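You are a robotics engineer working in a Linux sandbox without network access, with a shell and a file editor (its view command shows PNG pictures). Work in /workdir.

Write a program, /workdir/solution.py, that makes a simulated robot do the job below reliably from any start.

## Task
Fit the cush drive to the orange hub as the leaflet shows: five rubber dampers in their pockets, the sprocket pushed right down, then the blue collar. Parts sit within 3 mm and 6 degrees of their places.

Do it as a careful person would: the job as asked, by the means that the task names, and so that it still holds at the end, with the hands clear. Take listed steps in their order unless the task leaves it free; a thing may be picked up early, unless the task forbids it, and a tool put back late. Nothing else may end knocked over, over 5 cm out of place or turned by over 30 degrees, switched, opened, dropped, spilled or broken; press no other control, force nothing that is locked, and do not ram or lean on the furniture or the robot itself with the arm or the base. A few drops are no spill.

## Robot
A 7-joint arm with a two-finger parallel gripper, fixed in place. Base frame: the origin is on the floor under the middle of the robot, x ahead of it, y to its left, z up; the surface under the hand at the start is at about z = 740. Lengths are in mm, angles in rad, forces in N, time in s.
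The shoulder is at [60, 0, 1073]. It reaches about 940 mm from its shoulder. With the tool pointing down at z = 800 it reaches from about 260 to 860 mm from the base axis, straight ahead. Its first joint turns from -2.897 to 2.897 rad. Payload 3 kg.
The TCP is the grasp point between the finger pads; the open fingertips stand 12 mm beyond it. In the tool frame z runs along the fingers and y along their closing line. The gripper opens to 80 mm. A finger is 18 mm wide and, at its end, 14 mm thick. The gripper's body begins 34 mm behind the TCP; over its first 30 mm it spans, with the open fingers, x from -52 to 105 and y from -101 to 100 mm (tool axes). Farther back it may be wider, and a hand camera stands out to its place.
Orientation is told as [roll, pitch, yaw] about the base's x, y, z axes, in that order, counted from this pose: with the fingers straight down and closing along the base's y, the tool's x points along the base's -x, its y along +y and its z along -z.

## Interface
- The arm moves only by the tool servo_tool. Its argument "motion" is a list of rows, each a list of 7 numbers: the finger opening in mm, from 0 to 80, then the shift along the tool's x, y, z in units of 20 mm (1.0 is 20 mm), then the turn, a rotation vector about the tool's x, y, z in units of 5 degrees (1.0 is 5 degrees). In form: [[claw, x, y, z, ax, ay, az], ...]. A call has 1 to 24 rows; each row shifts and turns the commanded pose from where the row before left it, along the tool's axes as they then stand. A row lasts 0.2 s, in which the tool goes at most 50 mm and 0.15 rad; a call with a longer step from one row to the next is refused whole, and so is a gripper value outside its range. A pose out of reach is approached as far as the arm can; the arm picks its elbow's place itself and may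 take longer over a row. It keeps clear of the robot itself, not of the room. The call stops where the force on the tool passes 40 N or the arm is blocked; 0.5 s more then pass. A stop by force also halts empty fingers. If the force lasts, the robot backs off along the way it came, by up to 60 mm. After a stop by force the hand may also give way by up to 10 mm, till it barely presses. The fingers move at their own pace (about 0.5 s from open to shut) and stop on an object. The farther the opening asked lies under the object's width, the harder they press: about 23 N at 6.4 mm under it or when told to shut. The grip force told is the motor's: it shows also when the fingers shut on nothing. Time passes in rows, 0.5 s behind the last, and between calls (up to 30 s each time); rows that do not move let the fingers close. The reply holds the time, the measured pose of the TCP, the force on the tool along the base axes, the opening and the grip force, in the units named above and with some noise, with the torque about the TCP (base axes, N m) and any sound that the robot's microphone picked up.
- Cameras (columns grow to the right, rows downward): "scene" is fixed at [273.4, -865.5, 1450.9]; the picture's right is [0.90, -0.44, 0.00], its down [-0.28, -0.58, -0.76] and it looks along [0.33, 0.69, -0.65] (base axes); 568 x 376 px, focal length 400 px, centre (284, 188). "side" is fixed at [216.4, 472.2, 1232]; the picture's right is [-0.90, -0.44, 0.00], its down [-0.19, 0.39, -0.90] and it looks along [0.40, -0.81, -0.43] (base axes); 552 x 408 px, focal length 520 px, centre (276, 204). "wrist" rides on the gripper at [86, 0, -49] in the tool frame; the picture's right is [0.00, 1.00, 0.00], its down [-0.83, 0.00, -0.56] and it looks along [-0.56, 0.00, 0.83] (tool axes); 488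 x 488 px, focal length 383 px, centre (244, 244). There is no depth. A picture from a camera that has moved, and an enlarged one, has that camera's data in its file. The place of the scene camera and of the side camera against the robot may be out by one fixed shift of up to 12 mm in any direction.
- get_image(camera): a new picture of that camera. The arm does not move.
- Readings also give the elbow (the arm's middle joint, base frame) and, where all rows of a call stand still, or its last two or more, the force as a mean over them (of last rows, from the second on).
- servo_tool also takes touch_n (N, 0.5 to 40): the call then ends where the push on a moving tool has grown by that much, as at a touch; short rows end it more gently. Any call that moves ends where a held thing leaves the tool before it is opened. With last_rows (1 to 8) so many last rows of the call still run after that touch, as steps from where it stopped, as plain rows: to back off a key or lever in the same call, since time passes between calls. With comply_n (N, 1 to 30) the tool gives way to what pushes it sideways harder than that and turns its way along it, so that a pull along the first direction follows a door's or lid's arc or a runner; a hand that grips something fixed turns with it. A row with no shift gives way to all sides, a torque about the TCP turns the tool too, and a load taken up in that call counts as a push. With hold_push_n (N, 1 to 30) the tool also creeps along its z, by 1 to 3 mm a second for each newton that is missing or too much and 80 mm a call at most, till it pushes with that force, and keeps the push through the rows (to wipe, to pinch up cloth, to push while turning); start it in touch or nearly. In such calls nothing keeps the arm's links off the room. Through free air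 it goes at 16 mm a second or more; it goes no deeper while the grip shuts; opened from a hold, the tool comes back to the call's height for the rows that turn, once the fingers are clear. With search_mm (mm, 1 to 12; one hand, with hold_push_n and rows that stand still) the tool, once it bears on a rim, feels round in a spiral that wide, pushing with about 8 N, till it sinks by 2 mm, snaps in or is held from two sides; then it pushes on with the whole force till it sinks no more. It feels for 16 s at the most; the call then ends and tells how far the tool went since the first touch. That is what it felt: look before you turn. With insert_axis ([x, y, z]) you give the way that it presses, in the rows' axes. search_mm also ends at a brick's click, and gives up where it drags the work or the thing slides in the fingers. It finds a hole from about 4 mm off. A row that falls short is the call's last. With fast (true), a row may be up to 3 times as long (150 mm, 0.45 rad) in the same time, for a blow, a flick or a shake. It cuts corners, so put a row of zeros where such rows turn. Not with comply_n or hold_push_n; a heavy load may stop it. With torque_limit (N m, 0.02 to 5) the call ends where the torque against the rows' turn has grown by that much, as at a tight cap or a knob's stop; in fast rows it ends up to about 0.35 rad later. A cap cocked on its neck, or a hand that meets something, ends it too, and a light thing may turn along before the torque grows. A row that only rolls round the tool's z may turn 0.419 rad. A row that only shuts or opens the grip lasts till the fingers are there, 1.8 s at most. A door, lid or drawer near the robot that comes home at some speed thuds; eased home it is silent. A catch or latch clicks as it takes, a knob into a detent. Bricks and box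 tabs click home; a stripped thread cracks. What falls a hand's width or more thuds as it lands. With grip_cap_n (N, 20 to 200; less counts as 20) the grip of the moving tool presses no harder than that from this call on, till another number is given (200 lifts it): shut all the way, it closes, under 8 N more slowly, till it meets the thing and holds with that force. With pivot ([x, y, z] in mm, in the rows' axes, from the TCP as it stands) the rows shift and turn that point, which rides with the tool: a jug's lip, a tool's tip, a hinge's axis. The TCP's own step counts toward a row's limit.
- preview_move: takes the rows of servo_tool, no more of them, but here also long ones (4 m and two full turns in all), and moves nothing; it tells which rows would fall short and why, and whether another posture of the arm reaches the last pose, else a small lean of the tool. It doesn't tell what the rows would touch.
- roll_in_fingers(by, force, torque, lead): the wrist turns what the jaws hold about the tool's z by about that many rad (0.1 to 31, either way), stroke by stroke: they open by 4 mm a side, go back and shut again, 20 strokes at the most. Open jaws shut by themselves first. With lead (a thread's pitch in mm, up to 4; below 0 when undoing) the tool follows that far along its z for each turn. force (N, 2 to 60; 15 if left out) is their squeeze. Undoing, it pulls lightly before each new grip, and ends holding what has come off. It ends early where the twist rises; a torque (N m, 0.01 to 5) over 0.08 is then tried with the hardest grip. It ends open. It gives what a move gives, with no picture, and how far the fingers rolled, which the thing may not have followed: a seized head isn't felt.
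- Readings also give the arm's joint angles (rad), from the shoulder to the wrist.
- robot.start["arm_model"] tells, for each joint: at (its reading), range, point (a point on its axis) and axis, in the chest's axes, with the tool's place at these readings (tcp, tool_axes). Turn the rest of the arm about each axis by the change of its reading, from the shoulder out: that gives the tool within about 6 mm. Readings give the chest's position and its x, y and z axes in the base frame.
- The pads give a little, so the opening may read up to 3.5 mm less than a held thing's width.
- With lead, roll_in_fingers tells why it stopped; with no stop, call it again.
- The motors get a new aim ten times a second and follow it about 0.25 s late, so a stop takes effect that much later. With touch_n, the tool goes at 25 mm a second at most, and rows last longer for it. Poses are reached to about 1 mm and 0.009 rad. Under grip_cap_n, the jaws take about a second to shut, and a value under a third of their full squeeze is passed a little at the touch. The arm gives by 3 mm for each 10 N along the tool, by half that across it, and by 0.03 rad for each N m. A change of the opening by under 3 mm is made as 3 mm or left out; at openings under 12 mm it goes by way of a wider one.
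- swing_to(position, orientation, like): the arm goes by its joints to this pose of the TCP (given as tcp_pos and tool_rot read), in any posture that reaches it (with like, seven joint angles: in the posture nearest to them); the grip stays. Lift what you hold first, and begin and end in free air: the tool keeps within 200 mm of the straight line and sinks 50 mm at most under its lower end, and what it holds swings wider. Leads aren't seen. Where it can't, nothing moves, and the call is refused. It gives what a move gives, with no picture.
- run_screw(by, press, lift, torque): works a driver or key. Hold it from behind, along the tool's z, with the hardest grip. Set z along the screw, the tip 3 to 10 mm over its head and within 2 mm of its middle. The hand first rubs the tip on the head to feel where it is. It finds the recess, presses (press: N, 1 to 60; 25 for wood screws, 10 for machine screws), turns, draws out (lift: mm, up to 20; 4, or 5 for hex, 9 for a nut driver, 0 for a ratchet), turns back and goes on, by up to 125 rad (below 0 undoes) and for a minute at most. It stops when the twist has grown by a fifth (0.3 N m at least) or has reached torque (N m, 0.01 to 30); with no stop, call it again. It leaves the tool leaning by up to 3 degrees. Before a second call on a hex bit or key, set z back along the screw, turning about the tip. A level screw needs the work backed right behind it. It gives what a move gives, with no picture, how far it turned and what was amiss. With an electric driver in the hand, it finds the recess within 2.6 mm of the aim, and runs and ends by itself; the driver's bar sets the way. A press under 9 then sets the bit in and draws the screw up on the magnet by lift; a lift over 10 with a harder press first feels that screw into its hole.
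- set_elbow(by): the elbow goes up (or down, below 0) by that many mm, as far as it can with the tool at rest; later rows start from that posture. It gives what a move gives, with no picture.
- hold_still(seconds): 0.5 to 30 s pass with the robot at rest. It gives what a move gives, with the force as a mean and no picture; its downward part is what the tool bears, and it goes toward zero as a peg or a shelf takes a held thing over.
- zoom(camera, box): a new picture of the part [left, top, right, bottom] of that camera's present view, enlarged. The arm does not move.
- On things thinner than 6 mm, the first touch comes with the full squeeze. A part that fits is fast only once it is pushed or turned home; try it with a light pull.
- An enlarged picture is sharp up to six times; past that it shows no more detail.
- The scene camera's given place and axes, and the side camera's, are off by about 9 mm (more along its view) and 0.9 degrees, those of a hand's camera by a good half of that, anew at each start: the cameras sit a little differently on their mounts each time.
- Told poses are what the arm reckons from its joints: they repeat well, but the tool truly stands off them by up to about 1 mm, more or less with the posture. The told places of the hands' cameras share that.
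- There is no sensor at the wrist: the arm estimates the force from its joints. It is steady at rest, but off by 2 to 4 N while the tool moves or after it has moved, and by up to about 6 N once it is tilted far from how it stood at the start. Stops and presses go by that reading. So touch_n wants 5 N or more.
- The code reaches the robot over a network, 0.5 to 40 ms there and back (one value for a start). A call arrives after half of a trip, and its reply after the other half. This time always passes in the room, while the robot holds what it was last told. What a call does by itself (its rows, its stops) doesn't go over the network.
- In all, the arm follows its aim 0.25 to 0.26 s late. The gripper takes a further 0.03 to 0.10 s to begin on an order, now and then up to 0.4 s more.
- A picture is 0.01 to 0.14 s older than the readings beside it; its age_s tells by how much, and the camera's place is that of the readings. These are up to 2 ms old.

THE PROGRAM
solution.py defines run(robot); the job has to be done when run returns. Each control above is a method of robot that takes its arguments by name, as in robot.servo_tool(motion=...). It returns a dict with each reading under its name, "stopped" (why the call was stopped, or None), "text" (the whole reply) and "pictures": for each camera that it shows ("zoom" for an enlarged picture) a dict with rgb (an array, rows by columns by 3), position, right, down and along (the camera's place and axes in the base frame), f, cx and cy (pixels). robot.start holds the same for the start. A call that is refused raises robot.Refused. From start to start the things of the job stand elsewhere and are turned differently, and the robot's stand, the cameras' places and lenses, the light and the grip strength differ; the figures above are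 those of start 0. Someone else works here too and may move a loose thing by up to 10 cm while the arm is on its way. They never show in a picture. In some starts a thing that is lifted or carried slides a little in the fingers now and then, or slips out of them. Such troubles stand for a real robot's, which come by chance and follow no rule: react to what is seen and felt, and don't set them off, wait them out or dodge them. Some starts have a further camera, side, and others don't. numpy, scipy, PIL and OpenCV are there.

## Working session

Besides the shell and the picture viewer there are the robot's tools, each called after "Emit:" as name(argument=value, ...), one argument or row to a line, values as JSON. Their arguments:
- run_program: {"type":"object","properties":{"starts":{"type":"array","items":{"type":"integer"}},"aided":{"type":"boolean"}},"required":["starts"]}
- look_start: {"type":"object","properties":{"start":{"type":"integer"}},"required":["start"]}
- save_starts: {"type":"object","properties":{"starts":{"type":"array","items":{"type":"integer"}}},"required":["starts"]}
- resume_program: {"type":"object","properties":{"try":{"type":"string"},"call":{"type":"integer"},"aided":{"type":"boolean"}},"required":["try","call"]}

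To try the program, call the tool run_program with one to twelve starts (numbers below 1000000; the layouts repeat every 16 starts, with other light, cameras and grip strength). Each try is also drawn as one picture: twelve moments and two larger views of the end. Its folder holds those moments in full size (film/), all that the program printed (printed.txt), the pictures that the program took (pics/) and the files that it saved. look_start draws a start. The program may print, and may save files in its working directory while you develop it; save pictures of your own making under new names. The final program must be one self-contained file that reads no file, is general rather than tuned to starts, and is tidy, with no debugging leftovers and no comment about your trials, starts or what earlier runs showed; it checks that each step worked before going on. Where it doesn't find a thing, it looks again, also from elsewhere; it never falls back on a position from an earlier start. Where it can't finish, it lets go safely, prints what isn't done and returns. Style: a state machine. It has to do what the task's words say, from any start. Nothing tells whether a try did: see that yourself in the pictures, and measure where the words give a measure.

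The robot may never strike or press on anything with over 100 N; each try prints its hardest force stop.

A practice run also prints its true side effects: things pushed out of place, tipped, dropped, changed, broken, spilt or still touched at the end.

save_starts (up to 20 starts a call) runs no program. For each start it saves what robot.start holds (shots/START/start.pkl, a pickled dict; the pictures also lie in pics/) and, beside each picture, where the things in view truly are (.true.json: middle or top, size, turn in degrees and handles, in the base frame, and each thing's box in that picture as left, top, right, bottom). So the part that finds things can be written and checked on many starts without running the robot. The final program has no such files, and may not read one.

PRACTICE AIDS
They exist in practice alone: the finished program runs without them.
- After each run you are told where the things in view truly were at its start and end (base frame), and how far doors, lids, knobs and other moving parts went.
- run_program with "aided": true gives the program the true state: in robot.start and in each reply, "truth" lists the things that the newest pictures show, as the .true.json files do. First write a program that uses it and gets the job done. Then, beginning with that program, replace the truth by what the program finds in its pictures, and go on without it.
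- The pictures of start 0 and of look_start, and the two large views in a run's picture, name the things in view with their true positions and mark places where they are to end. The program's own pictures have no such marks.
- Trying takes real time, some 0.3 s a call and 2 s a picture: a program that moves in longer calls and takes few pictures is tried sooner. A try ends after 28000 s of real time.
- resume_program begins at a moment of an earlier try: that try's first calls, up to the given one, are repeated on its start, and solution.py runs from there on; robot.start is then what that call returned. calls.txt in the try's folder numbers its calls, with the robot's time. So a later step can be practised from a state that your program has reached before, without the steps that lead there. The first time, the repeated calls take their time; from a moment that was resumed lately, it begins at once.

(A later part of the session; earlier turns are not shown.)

```bash
cd /workdir; ls; ls src my runs; cat src/a_shapes.py
```

```text
my
pics
runs
shots
solution.py
src
start0
my:
a.png
b.png
col.py
fit0.py
fit1.py
geo.py
k0.npy
m1.py
m2.py
m3.py
sheet.py
sheet_scene.png
sheet_side.png
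sheet_wrist.png
t_vis.py

runs:
002_start1
003_start0
004_start0
005_start0
006_start0
007_start0
008_start0

src:
a_shapes.py
b_vision.py
"""Fits the cush drive to its hub: five dampers, the sprocket, then the collar.

The parts are found by fitting their known shapes to the hand camera's pictures.
Lengths are in mm, angles in rad, forces in N; a pose is a 4 x 4 matrix.
"""
import itertools
from dataclasses import dataclass
from functools import cached_property, lru_cache

import cv2
import numpy as np
from numpy.linalg import inv, norm
from scipy.ndimage import map_coordinates
from scipy.spatial import ConvexHull
from scipy.spatial.transform import Rotation

# ------------------------------------------------------------------ geometry

TURN = 2 * np.pi
SECTOR = TURN / 5
UP = np.array([0.0, 0.0, 1.0])
FINGERS_DOWN = np.diag([-1.0, 1.0, -1.0, 1.0])


def pose(xyz=(0, 0, 0), yaw=0.0, pitch=0.0, roll=0.0):
    result = np.eye(4)
    result[:3, :3] = Rotation.from_euler("xyz", [roll, pitch, yaw]).as_matrix()
    result[:3, 3] = xyz
    return result


def placed(frame, points):
    return np.asarray(points, float) @ frame[:3, :3].T + frame[:3, 3]


def shifted(frame, by):
    result = frame.copy()
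    result[:3, 3] += by
    return result


def raised(frame, height):
    return shifted(frame, height * UP)


def nudged(frame, twist, about=(0, 0, 0)):
    """The frame shifted by twist[:3] and turned by twist[3:] about a point of its own."""
    result = frame.copy()
    result[:3, :3] = cv2.Rodrigues(np.array(twist[3:], float))[0] @ frame[:3, :3]
    result[:3, 3] += placed(frame, about) - placed(result, about) + twist[:3]
    return result


def twist_between(start, end):
    turn = Rotation.from_matrix(end[:3, :3] @ start[:3, :3].T).as_rotvec()
    return np.r_[end[:3, 3] - start[:3, 3], turn]


def wrapped(angle):
    return (angle + np.pi) % TURN - np.pi


def heading(vector):
    return np.arctan2(vector[1], vector[0])


def tilt_of(frame):
    return np.arccos(np.clip(frame[2, 2], -1, 1))


def unit(vectors):
    return vectors / (norm(vectors, axis=-1, keepdims=True) + 1e-12)


def circle(radius, z=0.0, angles=24, centre=(0, 0)):
    """Points on a level circle, at the given angles or at that many even steps."""
    if np.isscalar(angles):
        angles = np.arange(angles) * TURN / angles
    return np.stack([centre[0] + radius * np.cos(angles), centre[1] + radius * np.sin(angles),
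                     np.full(len(angles), float(z))], 1)


class Solid:
    """A convex body."""

    def __init__(self, corners):
        self.corners = np.array(corners, float)
        self.low, self.high = self.corners.min(0), self.corners.max(0)

    @cached_property
    def planes(self):
        return np.unique(ConvexHull(self.corners).equations.round(5), axis=0)

    def distance(self, points, limit):
        """A lower bound of the distance to the nearest of the points, capped at limit."""
        near = points[((points > self.low - limit) & (points < self.high + limit)).all(1)]
        if not len(near):
            return limit
        return min(limit, (near @ self.planes[:, :3].T + self.planes[:, 3]).max(1).min())

    def skin(self, spacing):
        """Points all over the surface, about that far apart."""
        points = []
        for triangle in self.corners[ConvexHull(self.corners).simplices]:
            count = int(norm(triangle - np.roll(triangle, 1, 0), axis=1).max() / spacing) + 1
            weights = [(i, j, count - i - j) for i in range(count + 1) for j in range(count + 1 - i)]
            points.append(np.array(weights) @ triangle / count)
        points = np.vstack([self.corners] + points)
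        return points[np.unique(np.round(points / spacing), axis=0, return_index=True)[1]]


def block(xs, ys, zs):
    return Solid(list(itertools.product(xs, ys, zs)))


def drum(radius, low, high, centre=(0, 0), sides=24):
    return Solid(np.vstack([circle(radius, z, sides, centre) for z in (low, high)]))


def prism(profile, ys):
    return Solid([(x, y, z) for x, z in profile for y in ys])


# -------------------------------------------------------------------- shapes

# Colour weights that grow from the inside of an edge to its outside; EITHER takes any contrast.
BRIGHTER = np.array([0.5, 0.35, 0.15])
REDDER = np.array([0.7, 0.0, -0.7])
GOLDER = np.array([0.2, 0.6, -0.8])
EITHER = np.zeros(3)


class Edges:
    """Points on a shape's edges, with the way out across each edge and its colour cue."""

    def __init__(self, points, outward, tangents, cue):
        self.points, self.outward, self.tangents = points, outward, tangents
        self.cues = np.broadcast_to(cue, points.shape)

    @classmethod
    def level(cls, points, outward, cue):
        outward = np.broadcast_to(outward, points.shape)
        return cls(points, outward, np.cross(UP, outward), cue)

    @classmethod
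    def ring(cls, radius, z, angles, cue, centre=(0, 0)):
        return cls.level(circle(radius, z, angles, centre), circle(1, 0, angles), cue)

    @classmethod
    def joined(cls, pieces):
        return cls(*(np.vstack([getattr(piece, name) for piece in pieces])
                     for name in ("points", "outward", "tangents", "cues")))

    def only(self, keep):
        return Edges(self.points[keep], self.outward[keep], self.tangents[keep], self.cues[keep])

    def turned(self, yaw):
        frame = pose(yaw=yaw)
        return Edges(*(placed(frame, a) for a in (self.points, self.outward, self.tangents)), self.cues)


def outline(view, frame, solids, cue):
    """The edges along which these solids stand out from their background."""
    eye = placed(inv(frame), view.eye)
    pieces = []
    for solid in solids:
        pixels = view.project(placed(frame, solid.corners))
        order = cv2.convexHull(pixels.astype(np.float32), returnPoints=False)[:, 0]
        closed = np.r_[order, order[0]]
        run = np.r_[0, np.cumsum(norm(np.diff(pixels[closed], axis=0), axis=1))]
        marks = (np.arange(70) + 0.5) * run[-1] / 70
        side = np.searchsorted(run, marks) - 1
        tangents = np.diff(solid.corners[closed], axis=0)[side]
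        share = (marks - run[side]) / np.diff(run)[side]
        points = solid.corners[closed[side]] + share[:, None] * tangents
        outward = unit(np.cross(tangents, points - eye))
        outward *= np.sign(((points - solid.corners.mean(0)) * outward).sum(1))[:, None]
        others = [(frame, other) for other in solids if other is not solid]
        free = view.outside(others, placed(frame, points), 2)
        pieces.append(Edges(points, outward, unit(tangents), cue).only(free))
    return Edges.joined(pieces)


@dataclass(frozen=True)
class Grip:
    """Where the pads' middle goes on a part, and the headings that the hand may take there."""
    point: tuple
    yaws: tuple
    width: float
    opening: float
    fits: bool


class Hub:
    """Origin: the middle of the top face; x runs along a rib."""
    middle = (0, 0, 0)
    height = 84.0
    pocket_depth = 20.0
    axle_height = 66.0
    axle = Solid(np.vstack([drum(10, 0, 61).corners, circle(7, axle_height)]))
    body = [drum(71.5, -25, 0), drum(79.5, -26, -21), drum(62, -72, -26)]

    def __init__(self):
        pocket = [Edges.ring(65.25, 0, np.linspace(-0.5, 0.5, 12), EITHER),
                  Edges.level(np.linspace((26.5, -12, 0), (26.5, 12, 0), 6), (1, 0, 0), EITHER)]
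        for side in (-1, 1):
            rib = np.linspace((36, -3.08 * side, 0), (62, -3.08 * side, 0), 7)
            pocket.append(Edges.level(rib, (0, 1, 0), EITHER).turned(side * SECTOR / 2))
        self.pockets = Edges.joined([Edges.joined(pocket).turned((k + 0.5) * SECTOR) for k in range(5)])
        self.seam = Edges.ring(67.42, 0, 120, REDDER)
        self.flange = Edges.ring(79.0, -25.3, 120, -REDDER)

    def edges(self, view, frame):
        eye = placed(inv(frame), view.eye)
        facing = (unit(eye - self.flange.points) * self.flange.outward).sum(1) > 0.15
        edges = Edges.joined([self.pockets, self.seam, self.flange.only(facing)])
        return edges.only(view.outside([(frame, self.axle)], placed(frame, edges.points), 4))


class Damper:
    """Origin: the middle of the underside; x points to the round outer face."""
    name, colour = "damper", "dark"
    middle = (0, 0, 14)
    height = 28.0
    cell = 1.5
    yaws = np.arange(36) * TURN / 36
    seat_radius = 46.0
    grips = (Grip((8.5, 0, 26), (0, np.pi), 70.4, 80, True),
             Grip((0, 0, 19), (np.pi / 2, -np.pi / 2), 38, 56, False))

    def __init__(self):
        lobe = np.vstack([self.section(z, inset)
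                          for z, inset in ((0, 1.2), (3, 0), (26, 0), (28, 1.2))])
        self.solids = [Solid(lobe), Solid(lobe * (1, -1, 1)), block((-16, 16), (-5.8, 5.8), (0, 3))]
        self.coloured, self.uncoloured = self.solids, []

    def section(self, z, inset):
        inner, outer, rib, slot = 27 + inset, 64.9 - inset, 3.54 + inset, 4.52 + inset
        half = SECTOR / 2
        arc = np.linspace(half - np.arcsin(rib / outer), np.arcsin(slot / outer), 6)
        flat = [(inner, slot, z), (inner, (inner * np.sin(half) - rib) / np.cos(half), z)]
        return np.vstack([flat, circle(outer, z, arc)]) - (self.seat_radius, 0, 0)

    def edges(self, view, frame):
        edges = outline(view, frame, self.solids, BRIGHTER)
        return edges.only(np.abs(edges.points[:, 1]) > 4.4)

    def seats(self, hub):
        seat = pose((self.seat_radius, 0, -Hub.pocket_depth))
        return [hub @ pose(yaw=(k + 0.5) * SECTOR) @ seat for k in range(5)]


class Sprocket:
    """Origin: on the axis, level with the vanes' lower ends; x points to a bolt."""
    name, colour = "sprocket", "gold"
    middle = (0, 0, 34)
    height = 56.0
    cell = 1.5
    yaws = np.arange(18) * SECTOR / 18
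    seat_level = -16.0
    grips = (Grip((0, 0, 52), tuple(np.arange(20) * TURN / 20), 50, 62, True),)

    def __init__(self):
        bolts, holes = circle(47, 0, 5), circle(56.8, 0, (np.arange(10) + 0.5) * TURN / 10)
        self.boss = drum(25, 29, 56)
        self.solids = [drum(74, 24, 34), drum(62, 0, 24), self.boss]
        self.solids += [drum(6, 34, 40.5, bolt, 8) for bolt in bolts]
        self.coloured = [drum(70.5, 30, 34)]
        self.uncoloured = [self.boss, drum(36, 33.9, 34)]
        self.uncoloured += [drum(8.4, 34, 35, bolt) for bolt in bolts]
        self.uncoloured += [drum(5, 33.9, 34, hole) for hole in holes]
        self.top = Edges.joined([Edges.ring(15.95, 56, 40, -BRIGHTER), Edges.ring(21.4, 56, 50, BRIGHTER)])
        self.face = Edges.joined([Edges.ring(8.4, 34.5, 16, GOLDER, bolt) for bolt in bolts]
                                 + [Edges.ring(5, 34.2, 12, EITHER, hole) for hole in holes])

    def edges(self, view, frame):
        seen = view.outside([(frame, self.boss)], placed(frame, self.face.points), 3)
        return Edges.joined([self.top, self.face.only(seen)])

    def seats(self, hub):
        return [hub @ pose((0, 0, self.seat_level), k * SECTOR) for k in range(5)]


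class Collar:
    """Origin: the middle of the lower end."""
    name, colour = "collar", "blue"
    middle = (0, 0, 9)
    height = 18.0
    cell = 1.0
    yaws = (0.0,)
    seat_level = Sprocket.seat_level + Sprocket.height
    grips = (Grip((0, 0, 12), tuple(np.arange(24) * TURN / 24), 32, 52, True),)

    def __init__(self):
        rings = ((15.3, 0), (16, 0.7), (16, 17.3), (15.3, 18))
        self.solids = [Solid(np.vstack([circle(radius, z, 32) for radius, z in rings]))]
        self.coloured, self.uncoloured = self.solids, []

    def edges(self, view, frame):
        return outline(view, frame, self.solids, REDDER)

    def seats(self, hub):
        return [hub @ pose((0, 0, self.seat_level), k * TURN / 12) for k in range(12)]


HUB, DAMPER, SPROCKET, COLLAR = Hub(), Damper(), Sprocket(), Collar()

# The jig's plate has its origin on the bench under the hub, the leaflet at the middle of its foot.
PLATE = [block((-81, 81), (-81, 81), (0, 12))] + [
    drum(7, 12, 19, corner, 8) for corner in itertools.product((-69, 69), repeat=2)]
LEAFLET = prism([(-3, 0), (143, 268), (195, 0)], (-213, 213))

PAD_MIDDLE = (0, 0, 3)
FINGERTIP = 12.0
HAND = [block((-20, 20), (-101, 101), (-110, -34)),
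        block((-53, -28), (-16, 16), (-82, -44)),
        prism([(73, -62), (95, -49), (111, -70), (91, -84)], (-16, 16)),
        prism([(22, -87), (22, -100), (82, -78), (80, -68)], (-7, 7))]
WRIST = drum(90, -300, -110, sides=12)
HAND_SKIN = np.vstack([solid.skin(7) for solid in HAND] + [WRIST.skin(20)])
CAMERA_MOUNT = pose((86, 0, -49), pitch=-0.5975) @ pose(yaw=np.pi / 2)


def fingers(opening):
    tip = prism([(-9, -6), (9, -6), (9, 10), (7, 12), (-7, 12), (-9, 10)], (0, 14)).corners
    shank = np.vstack([block((-10, 10), (8, 14.5), (-6,)).corners,
                       block((-11.5, 11.5), (11, 26), (-34, -22)).corners])
    return [Solid((corners + (0, opening / 2, 0)) * (1, side, 1))
            for corners in (tip, shank) for side in (-1, 1)]


@lru_cache(maxsize=None)
def hand_skin(opening):
    return np.vstack([HAND_SKIN] + [solid.skin(4) for solid in fingers(opening)])


@lru_cache(maxsize=None)
def part_skin(shape):
    return np.vstack([solid.skin(6) for solid in shape.solids])


def hand_pose(point, yaw, lean=0.0):
    """The tool with the pads' middle at the point, leaning by lean toward its camera's side."""
    frame = pose(point, yaw, -lean) @ FINGERS_DOWN
    return shifted(frame, -frame[:3, :3] @ PAD_MIDDLE)


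@dataclass(eq=False)
class Part:
    shape: object
    frame: np.ndarray
    seen_from: float = 0.0

    @property
    def middle(self):
        return placed(self.frame, self.shape.middle)

    @property
    def bodies(self):
        return [(self.frame, solid) for solid in self.shape.solids]
```

```bash
cd /workdir; cat src/b_vision.py
```

```text
# -------------------------------------------------------------------- vision

class View:
    """A picture with its camera. A body is a pair of a frame and a solid."""

    def __init__(self, picture, tool=None, opening=None):
        self.rgb = cv2.GaussianBlur(picture["rgb"].astype(np.float32), (0, 0), 0.7)
        self.size = np.array(self.rgb.shape[1::-1])
        self.focal, self.centre = picture["f"], np.array([picture["cx"], picture["cy"]]) - 0.5
        axes = np.stack([picture["right"], picture["down"], picture["along"]], 1)
        self.camera = pose(picture["position"])
        self.camera[:3, :3] = Rotation.from_matrix(axes).as_matrix()
        self.tool = tool
        self.fingers = [] if tool is None else [(tool, solid) for solid in fingers(opening)]

    @property
    def eye(self):
        return self.camera[:3, 3]

    def local(self, points):
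        return (points - self.eye) @ self.camera[:3, :3]

    def pixels(self, local):
        return self.centre + self.focal * local[..., :2] / np.maximum(local[..., 2:], 1.0)

    def project(self, points):
        return self.pixels(self.local(points))

    def at_level(self, points, z):
        """Where the sight lines through the points cross that level."""
        rays = points - self.eye
        return self.eye + rays * (z - self.eye[2]) / np.minimum(rays[..., 2:], -1e-6)

    def point(self, pixel, z):
        ray = np.append((np.asarray(pixel) - self.centre) / self.focal, 1)
        return self.at_level(placed(self.camera, ray), z)

    def sample(self, image, points):
        """The image's values at these points of the room; zero outside the picture."""
        pixels = self.project(points)
        return map_coordinates(image.astype(np.float32), [pixels[..., 1], pixels[..., 0]], order=1)

    def plan(self, image, middle, cells, cell):
        """The image as seen from above, on a level square of cells to each side of middle."""
        steps = np.arange(-cells, cells + 1) * cell
        x, y = np.meshgrid(steps, steps)
        return self.sample(image, np.stack([x, y, 0 * x], -1) + middle)

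    def cover(self, bodies, grow=0):
        """The mask of the pixels that the bodies fill."""
        mask = np.zeros(self.rgb.shape[:2], np.uint8)
        for frame, solid in bodies:
            corners = self.local(placed(frame, solid.corners))
            front, back = corners[corners[:, 2] >= 10], corners[corners[:, 2] < 10]
            if len(front):
                share = (front[:, None, 2:] - 10) / (front[:, None, 2:] - back[:, 2:])
                cut = (front[:, None] + share * (back - front[:, None])).reshape(-1, 3)
                hull = cv2.convexHull(np.round(self.pixels(np.vstack([front, cut]))).astype(np.int32))
                cv2.fillConvexPoly(mask, hull, 1)
        return cv2.dilate(mask, np.ones((2 * grow + 1,) * 2, np.uint8)) > 0

    def outside(self, bodies, points, grow):
        if not bodies:
            return np.ones(len(points), bool)
        return self.sample(self.cover(bodies, grow), points) < 0.5

    def clear(self, bodies=(), grow=3):
        """The mask of the pixels that neither the fingers nor these bodies fill."""
        mask = ~self.cover(self.fingers + list(bodies), grow)
        mask[:3] = mask[-3:] = mask[:, :3] = mask[:, -3:] = False
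        return mask

    @cached_property
    def colours(self):
        """Masks of the colours that matter, balanced on the wood of the bench."""
        red, green, blue = np.moveaxis(np.log(self.rgb + 8), -1, 0)
        warm, yellow, light = red - green, green - blue, self.rgb.mean(2)
        woody = (abs(warm - 0.22) < 0.14) & (abs(yellow - 0.4) < 0.18) & (light > 60)
        if woody.mean() > 0.05:
            warm = warm + 0.22 - np.median(warm[woody])
            yellow = yellow + 0.38 - np.median(yellow[woody])
        light = light / (np.median(light[woody]) if woody.mean() > 0.05 else 120)
        gold = (yellow - 1.8 * warm > 0.2) & (yellow > 0.33)
        bluish = warm + yellow < -0.17
        return {"wood": (abs(warm - 0.25) < 0.12) & (abs(yellow - 0.43) < 0.17) & ~gold & (light > 0.4),
                "orange": (warm > 0.4) & (yellow > 0.55) & (warm < yellow) & (light > 0.35),
                "gold": gold,
                "blue": bluish,
                "dark": ~bluish & (((yellow < 0.24) & (light < 0.72)) | ((yellow < 0.34) & (light < 0.36))),
                "grey": ~bluish & (yellow < 0.22) & (warm < 0.22),
                "white": ~bluish & (yellow < 0.22) & (warm < 0.17) & (light > 0.95)}

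    def edge_profiles(self, frame, edges, window):
        """Pixels, outward normals, offsets along them and the contrast found at each offset."""
        pixels = self.project(placed(frame, edges.points))
        along = unit(self.project(placed(frame, edges.points + 0.1 * edges.tangents)) - pixels)
        out = self.project(placed(frame, edges.points + 0.1 * edges.outward)) - pixels
        normals = along[:, ::-1] * (1, -1)
        normals *= np.sign((normals * out).sum(1))[:, None]
        offsets = np.arange(-window - 1, window + 1.1, 0.5)
        lines = pixels[:, None] + offsets[:, None] * normals[:, None]
        colour = sum(cv2.remap(self.rgb, (lines + step * along[:, None]).astype(np.float32), None,
                               cv2.INTER_LINEAR, borderMode=cv2.BORDER_REPLICATE)
                     for step in (-1.5, 0, 1.5)) / 3
        change = colour[:, 2:] - colour[:, :-2]
        contrast = np.where(edges.cues.any(1)[:, None], (change * edges.cues[:, None]).sum(2),
                            abs(change @ BRIGHTER))
        return pixels, normals, offsets[1:-1], contrast

    def match_edges(self, frame, edges, window):
        """The model points that have an edge within the window, its pixels and its normals."""
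        pixels, normals, offsets, contrast = self.edge_profiles(frame, edges, window)
        peak = (contrast[:, 1:-1] >= contrast[:, :-2]) & (contrast[:, 1:-1] > contrast[:, 2:])
        merit = peak * np.minimum(contrast[:, 1:-1], 12) * (1 - 0.4 * abs(offsets[1:-1]) / window)
        best, row = merit.argmax(1) + 1, np.arange(len(pixels))
        before, at, after = (contrast[row, best + k] for k in (-1, 0, 1))
        offset = offsets[best] + 0.25 * (before - after) / np.minimum(before - 2 * at + after, -1e-6)
        found = (merit.max(1) > 0) & (at > 2)
        return edges.points[found], (pixels + offset[:, None] * normals)[found], normals[found]

    def misfit(self, frame, matches):
        points, pixels, normals = matches
        return ((self.project(placed(frame, points)) - pixels) * normals).sum(1)


def solve(misfit, spread, start):
    """Robust least squares on misfits in pixels; each unknown is expected within its spread of zero."""
    values, prior = start, 1 / np.square(spread)
    for _ in range(5):
        errors = misfit(values)
        slopes = np.stack([misfit(values + 1e-5 * step) - errors for step in np.eye(len(values))], 1) / 1e-5
        weights = 1 / (1 + (errors / max(0.5, 2 * np.median(abs(errors)))) ** 2)
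        values = values - np.linalg.solve(slopes.T @ (slopes * weights[:, None]) + np.diag(prior),
                                          slopes.T @ (weights * errors) + prior * values)
    return values


@dataclass
class Fit:
    frame: np.ndarray
    support: float = 0.0
    visible: float = 0.0
    matches: tuple = None


def refine(view, shape, start, spread, clear, windows=(6, 3, 2)):
    """Moves a shape from start till its edges lie on the picture's.

    support is the share of its unhidden edges that do, visible the share that is unhidden.
    """
    twist, fit = np.zeros(6), Fit(start)
    for window in windows:
        edges = shape.edges(view, fit.frame)
        shown = view.sample(clear, placed(fit.frame, edges.points)) > 0.5
        matches = view.match_edges(fit.frame, edges.only(shown), window) if shown.sum() > 15 else [()]
        if len(matches[0]) < 12:
            return Fit(start)
        twist = solve(lambda t: view.misfit(nudged(start, t, shape.middle), matches), spread, twist)
        frame = nudged(start, twist, shape.middle)
        fit = Fit(frame, (abs(view.misfit(frame, matches)) < 0.8).sum() / shown.sum(), shown.mean(), matches)
    return fit


def blobs(mask, least):
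    count, labels, stats, centres = cv2.connectedComponentsWithStats(mask.astype(np.uint8))
    return [(labels == k, centres[k]) for k in range(1, count) if stats[k, cv2.CC_STAT_AREA] >= least]


def hub_candidates(view, level):
    """Places at that level where a grey disc lies in an orange rim, the likeliest first."""
    orange, grey = view.colours["orange"], view.colours["grey"]
    drum_points = np.vstack([circle(71, -12, 36), circle(75, -22, 36)])
    found = []
    for _, pixel in blobs(cv2.morphologyEx(orange.astype(np.uint8), cv2.MORPH_CLOSE, np.ones((5, 5))), 60):
        steps = np.arange(-96, 97, 4.0)
        spots = view.point(pixel, level) + np.array([(x, y, 0) for x in steps for y in steps])
        near_side = drum_points[drum_points[:, :2] @ (view.eye - spots.mean(0))[:2] > 0]
        score = (view.sample(orange, spots[:, None] + near_side).mean(1)
                 * view.sample(grey, spots[:, None] + circle(60)).mean(1))
        found.append((score.max(), spots[score.argmax()]))
    return [spot for score, spot in sorted(found, key=lambda item: -item[0]) if score > 0.4]


def fit_hub(view, near):
    """The hub in a close view, from a rough place and no idea of its heading."""
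    clear, cells = view.clear(), 110
    redness = view.plan(view.rgb @ REDDER, near, cells, 1.0)
    radii = np.hypot(*np.mgrid[-72:73, -72:73])
    rim, top = abs(radii - 69.3) < 1.5, abs(radii - 64) < 2.5
    score = cv2.matchTemplate(redness, (rim / rim.sum() - top / top.sum()).astype(np.float32), cv2.TM_CCORR)
    middle = near + np.append(np.array(cv2.minMaxLoc(score)[3]) - (cells - 72), 0)
    yaws = np.arange(72) * SECTOR / 72
    contrast = [np.minimum(view.edge_profiles(pose(middle, yaw), HUB.pockets, 0.5)[3].max(1), 15).mean()
                for yaw in yaws]
    start = pose(middle, yaws[np.argmax(contrast)])
    return refine(view, HUB, start, (5, 5, 8, 0.01, 0.01, 0.05), clear, (4, 3, 2, 2))


def stencil(view, shape, frame, middle, cells):
    """The plan around middle that this shape's colour would fill."""
    image = np.zeros((2 * cells + 1,) * 2, np.uint8)
    for solids, value in ((shape.coloured, 1), (shape.uncoloured, 0)):
        for solid in solids:
            corners = (view.at_level(placed(frame, solid.corners), middle[2]) - middle)[:, :2]
            hull = cv2.convexHull(np.round(8 * (corners / shape.cell + cells)).astype(np.int32))
            cv2.fillConvexPoly(image, hull, value, shift=3)
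    return image


def best_stencil(view, shape, evidence, middle, frames):
    """Slides each of the frames about middle; gives the best score and the frame that has it."""
    size = int((norm(part_skin(shape) - shape.middle, axis=1).max() + 14) / shape.cell)
    plan = view.plan(evidence, middle, 2 * size, shape.cell)
    best = (-np.inf, None)
    for frame in frames:
        inside = stencil(view, shape, frame, middle, size)
        around = cv2.dilate(inside, np.ones((7, 7), np.uint8)) - inside
        score = cv2.matchTemplate(plan, (inside - 1.0 * around).astype(np.float32), cv2.TM_CCORR)
        _, top, _, cell = cv2.minMaxLoc(score / max(1, inside.sum() + around.sum()))
        if top > best[0]:
            best = (top, shifted(frame, np.append((np.array(cell) - size) * shape.cell, 0)))
    return best


def find_parts(view, shape, level, clear):
    """The parts of this shape that stand at that level in the clear part of the view."""
    colour = view.colours[shape.colour] & clear
    left, parts = cv2.morphologyEx(colour.astype(np.uint8), cv2.MORPH_OPEN, np.ones((2, 2))) > 0, []
    queue = blobs(left, 25)
    while queue:
        blob, pixel = queue.pop()
        middle = view.point(pixel, level + shape.middle[2])
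        distance = norm(middle - view.eye)
        if distance > 1100:
            continue
        foot = np.append(middle[:2], level)
        share = blob.sum() / max(1, view.cover([(pose(foot), solid) for solid in shape.coloured]).sum())
        if not 0.25 < share < 4:
            continue
        evidence = np.where(blob, 1.0, np.where(clear & ~colour, -1.0, 0.0))
        score, frame = best_stencil(view, shape, evidence, middle, [pose(foot, yaw) for yaw in shape.yaws])
        if score < 0.35:
            continue
        reach = max(3, round(3 * view.focal / distance))
        fit = refine(view, shape, frame, (4, 4, 1, 0.005, 0.005, 0.15), clear, (reach, reach / 2 + 1, 2, 2))
        if fit.support > 0.6 and fit.visible > 0.5:
            parts.append(Part(shape, fit.frame, distance))
            queue += blobs(blob & ~view.cover(parts[-1].bodies, 2), 25)
    return parts


def find_leaflet(views, hub, level):
    """The leaflet's foot is a long white edge against the wood."""
    cell, cells, half = 4.0, 150, 58
    middle = np.append(hub[:2, 3], level)
    wood, paper = (np.mean([view.plan(view.colours[name] & view.clear(), middle, cells, cell)
                            for view in views], 0) for name in ("wood", "white"))
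    evidence = ((paper - wood) / np.maximum(paper + wood, 0.1)).astype(np.float32)
    y, x = np.mgrid[-half:half + 1, -half:half + 1] * cell
    outward, best = heading(hub[:3, 3]), (0.45, None)
    for yaw in outward + np.arange(-1.3, 1.3, 0.03):
        ahead, across = x * np.cos(yaw) + y * np.sin(yaw), abs(y * np.cos(yaw) - x * np.sin(yaw))
        sheet = (ahead > 0) & (ahead < 12) & (across < 210)
        bench = (ahead > -12) & (ahead < 12) & (across < 228) & ~sheet
        kernel = 0.5 * (sheet / sheet.sum() - bench / bench.sum())
        _, top, _, spot = cv2.minMaxLoc(cv2.matchTemplate(evidence, kernel.astype(np.float32), cv2.TM_CCORR))
        if top > best[0]:
            best = (top, pose(middle + np.append((np.array(spot) - (cells - half)) * cell, 0), yaw))
    return best[1]


def find_plate(views, hub, level):
    """The plate's sides follow one of the hub's ribs."""
    frames = [pose(np.append(hub[:2, 3], level), heading(hub[:3, 0]) + k * SECTOR) for k in range(5)]
    corners = np.array([(x, y, 12) for x in (-76, -58, 58, 76) for y in (-76, -58, 58, 76)])
    return max(frames, key=lambda frame: sum(view.sample(view.colours["blue"], placed(frame, corners)).sum()
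                                             for view in views))


def calibrate(views, fits):
    """The hub's pose and the camera's mount that agree best with all the views."""
    first = pose(fits[0].frame[:3, 3], heading(fits[0].frame[:3, 0]))
    matches = []
    for fit in fits:
        ribs = np.round(wrapped(heading(fit.frame[:3, 0]) - heading(first[:3, 0])) / SECTOR)
        matches.append((placed(pose(yaw=ribs * SECTOR), fit.matches[0]), *fit.matches[1:]))

    def unpack(values):
        return nudged(first, np.r_[values[:3], 0, 0, values[3]]), nudged(CAMERA_MOUNT, values[4:10])

    def misfit(values):
        hub, mount = unpack(values)
        errors = []
        for view, match, play in zip(views, matches, values[10:].reshape(-1, 3)):
            view.camera = shifted(view.tool @ mount, play)
            errors.append(view.misfit(hub, match))
        return np.concatenate(errors)

    spread = np.r_[[20] * 3, 0.1, [5] * 3, [0.012] * 3, [0.25] * 3 * len(views)]
    values = solve(misfit, spread, solve(misfit, spread, np.zeros(len(spread))))
    return *unpack(values), np.median(abs(misfit(values))) + abs(values[10:]).max()
```

```bash
cd /workdir; cat my/t_vis.py; cat my/geo.py; cat my/sheet.py; cat shots/0/pics/000_scene.true.json
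```

```text
import sys,pickle,json,time
src=open('/workdir/src/a_shapes.py').read()+open('/workdir/src/b_vision.py').read()
exec(src)
from PIL import Image
np.set_printoptions(precision=2,suppress=True,linewidth=200)
for i in range(16):
    r=pickle.load(open(f'/workdir/shots/{i}/start.pkl','rb'))
    out=[]
    for cam in ('scene','side','wrist'):
        v=View(r['pictures'][cam]); out.append([c[:2].round().astype(int).tolist() for c in hub_candidates(v,824)])
    tool=pose(r['tcp_pos'],*r['tool_rot'][::-1])@FINGERS_DOWN
    v=View(r['pictures']['wrist'],tool,80); hub=pose(np.append(out[0][0],824)); t=time.time()
    lf=find_leaflet([View(r['pictures']['scene'])],hub,740); lw=find_leaflet([v],hub,740)
    print(i,out,[None if l is None else (l[:2,3].round().tolist(),int(np.degrees(heading(l[:3,0])))) for l in (lf,lw)])
    th=json.load(open(f'/workdir/shots/{i}/pics/000_wrist.true.json'))['things']
    clear=v.clear([(hub,s) for s in HUB.body]+([] if lf is None else [(lf,LEAFLET)]))
    s=''
    for sh in (DAMPER,SPROCKET,COLLAR):
        for p in find_parts(v,sh,740,clear):
            b=min(th,key=lambda t:norm(np.array(t['centre'][:2])-p.middle[:2]))
            s+=' %s %.0f,%.0f'%(sh.name[0],norm(np.array(b['centre'][:2])-p.middle[:2]),np.degrees(wrapped(heading(p.frame[:3,0])-np.radians(b['yaw']))))
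    print('      ',s,'| boxed',''.join(t['name'][0] for t in th if 'box' in t),'%.1fs'%(time.time()-t))
import numpy as np, json, pickle, cv2
from PIL import Image
def load(path):
    c=json.load(open(path+'.json')); c={k:(np.array(v) if isinstance(v,list) else v) for k,v in c.items()}
    c['rgb']=np.array(Image.open(path+'.png').convert('RGB')); return c
def ray(c,u,v):
    d=c['along']+c['right']*(u-c['cx'])/c['f']+c['down']*(v-c['cy'])/c['f']; return d/np.linalg.norm(d)
def proj(c,P):
    d=np.asarray(P,float)-c['position']; z=d@c['along']
    return np.stack([c['cx']+c['f']*(d@c['right'])/z,c['cy']+c['f']*(d@c['down'])/z],-1)
def tri(obs):
    A=np.zeros((3,3));b=np.zeros(3)
    for c,u,v in obs:
        d=ray(c,u,v);M=np.eye(3)-np.outer(d,d);A+=M;b+=M@c['position']
    p=np.linalg.solve(A,b); return p,[np.round(proj(c,p)-[u,v],1).tolist() for c,u,v in obs]
from scipy.spatial.transform import Rotation as Rot
R0=np.diag([-1.,1,-1])
def rot(rpy): return Rot.from_euler('xyz',rpy).as_matrix()@R0
def rectify(c,O,ex,ey,xr,yr,s,grid=10):
    xs=np.arange(xr[0],xr[1],1/s); ys=np.arange(yr[0],yr[1],1/s)
    X,Y=np.meshgrid(xs,ys); P=np.array(O)+X[...,None]*np.array(ex)+Y[...,None]*np.array(ey)
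    uv=proj(c,P).astype(np.float32)-0.5
    im=cv2.remap(np.ascontiguousarray(c['rgb']),uv[...,0],uv[...,1],cv2.INTER_CUBIC)
    if grid:
        ov=im.copy()
        for x in range(int(np.ceil(xr[0]/grid))*grid,int(xr[1]),grid):
            u=int((x-xr[0])*s); cv2.line(ov,(u,0),(u,im.shape[0]),(0,255,255) if x else (255,0,0),1); cv2.putText(im,str(x),(u+1,10),0,0.33,(255,255,0));cv2.putText(ov,str(x),(u+1,10),0,0.33,(255,255,0))
        for y in range(int(np.ceil(yr[0]/grid))*grid,int(yr[1]),grid):
            v=int((y-yr[0])*s); cv2.line(ov,(0,v),(im.shape[1],v),(0,255,255) if y else (255,0,0),1); cv2.putText(im,str(y),(1,v-1),0,0.33,(255,255,0));cv2.putText(ov,str(y),(1,v-1),0,0.33,(255,255,0))
        im=cv2.addWeighted(im,0.65,ov,0.35,0)
    return im
def hcat(ims):
    h=max(i.shape[0] for i in ims); return np.hstack([np.pad(i,((0,h-i.shape[0]),(0,4),(0,0))) for i in ims])
def vcat(ims):
    w=max(i.shape[1] for i in ims); return np.vstack([np.pad(i,((0,4),(0,w-i.shape[1]),(0,0))) for i in ims])
def save(im,f): Image.fromarray(im).save(f)
import sys
from PIL import Image, ImageDraw
out=sys.argv[1]; cols=int(sys.argv[2]); sc=float(sys.argv[3]); fs=sys.argv[4:]
ims=[Image.open(f).convert('RGB') for f in fs]
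ims=[i.resize((int(i.width*sc),int(i.height*sc)),Image.LANCZOS) for i in ims]
w=max(i.width for i in ims); h=max(i.height for i in ims)
S=Image.new('RGB',(w*cols,h*((len(ims)+cols-1)//cols)))
for k,(i,f) in enumerate(zip(ims,fs)):
    ImageDraw.Draw(i).text((4,4),'/'.join(f.split('/')[-3:]),fill=(255,0,0)); S.paste(i,((k%cols)*w,(k//cols)*h))
S.save(out)
{"time_s": 0.0, "things": [{"name": "rubber damper", "centre": [515.0, -94.0, 754.0], "size": [38.0, 71.0, 28.0], "yaw": -168.0, "tilt": 0, "foot_top_z": [740.0, 768.0], "box": [231, 184, 251, 206]}, {"name": "rubber damper", "centre": [616.0, -54.0, 754.0], "size": [38.0, 71.0, 28.0], "yaw": 144.0, "tilt": 0, "foot_top_z": [740.0, 768.0], "box": [263, 163, 278, 186]}, {"name": "rubber damper", "centre": [562.0, 58.0, 754.0], "size": [38.0, 71.0, 28.0], "yaw": 48.0, "tilt": 0, "foot_top_z": [740.0, 768.0], "box": [227, 151, 250, 167]}, {"name": "rubber damper", "centre": [664.0, 41.0, 754.0], "size": [38.0, 71.0, 28.0], "yaw": 25.0, "tilt": 0, "foot_top_z": [740.0, 768.0], "box": [263, 144, 283, 161]}, {"name": "rubber damper", "centre": [733.0, -80.0, 754.0], "size": [38.0, 71.0, 28.0], "yaw": 129.0, "tilt": 0, "foot_top_z": [740.0, 768.0], "box": [303, 158, 320, 179]}, {"name": "sprocket flange", "centre": [567.0, -418.0, 768.0], "size": [146.0, 146.0, 56.0], "yaw": -165.0, "tilt": 0, "foot_top_z": [740.0, 796.0], "box": [284, 244, 356, 305]}, {"name": "axle collar", "centre": [577.0, -563.0, 749.0], "size": [32.0, 32.0, 18.0], "yaw": -63.0, "tilt": 0, "foot_top_z": [740.0, 758.0], "box": [353, 323, 371, 344]}]}
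```

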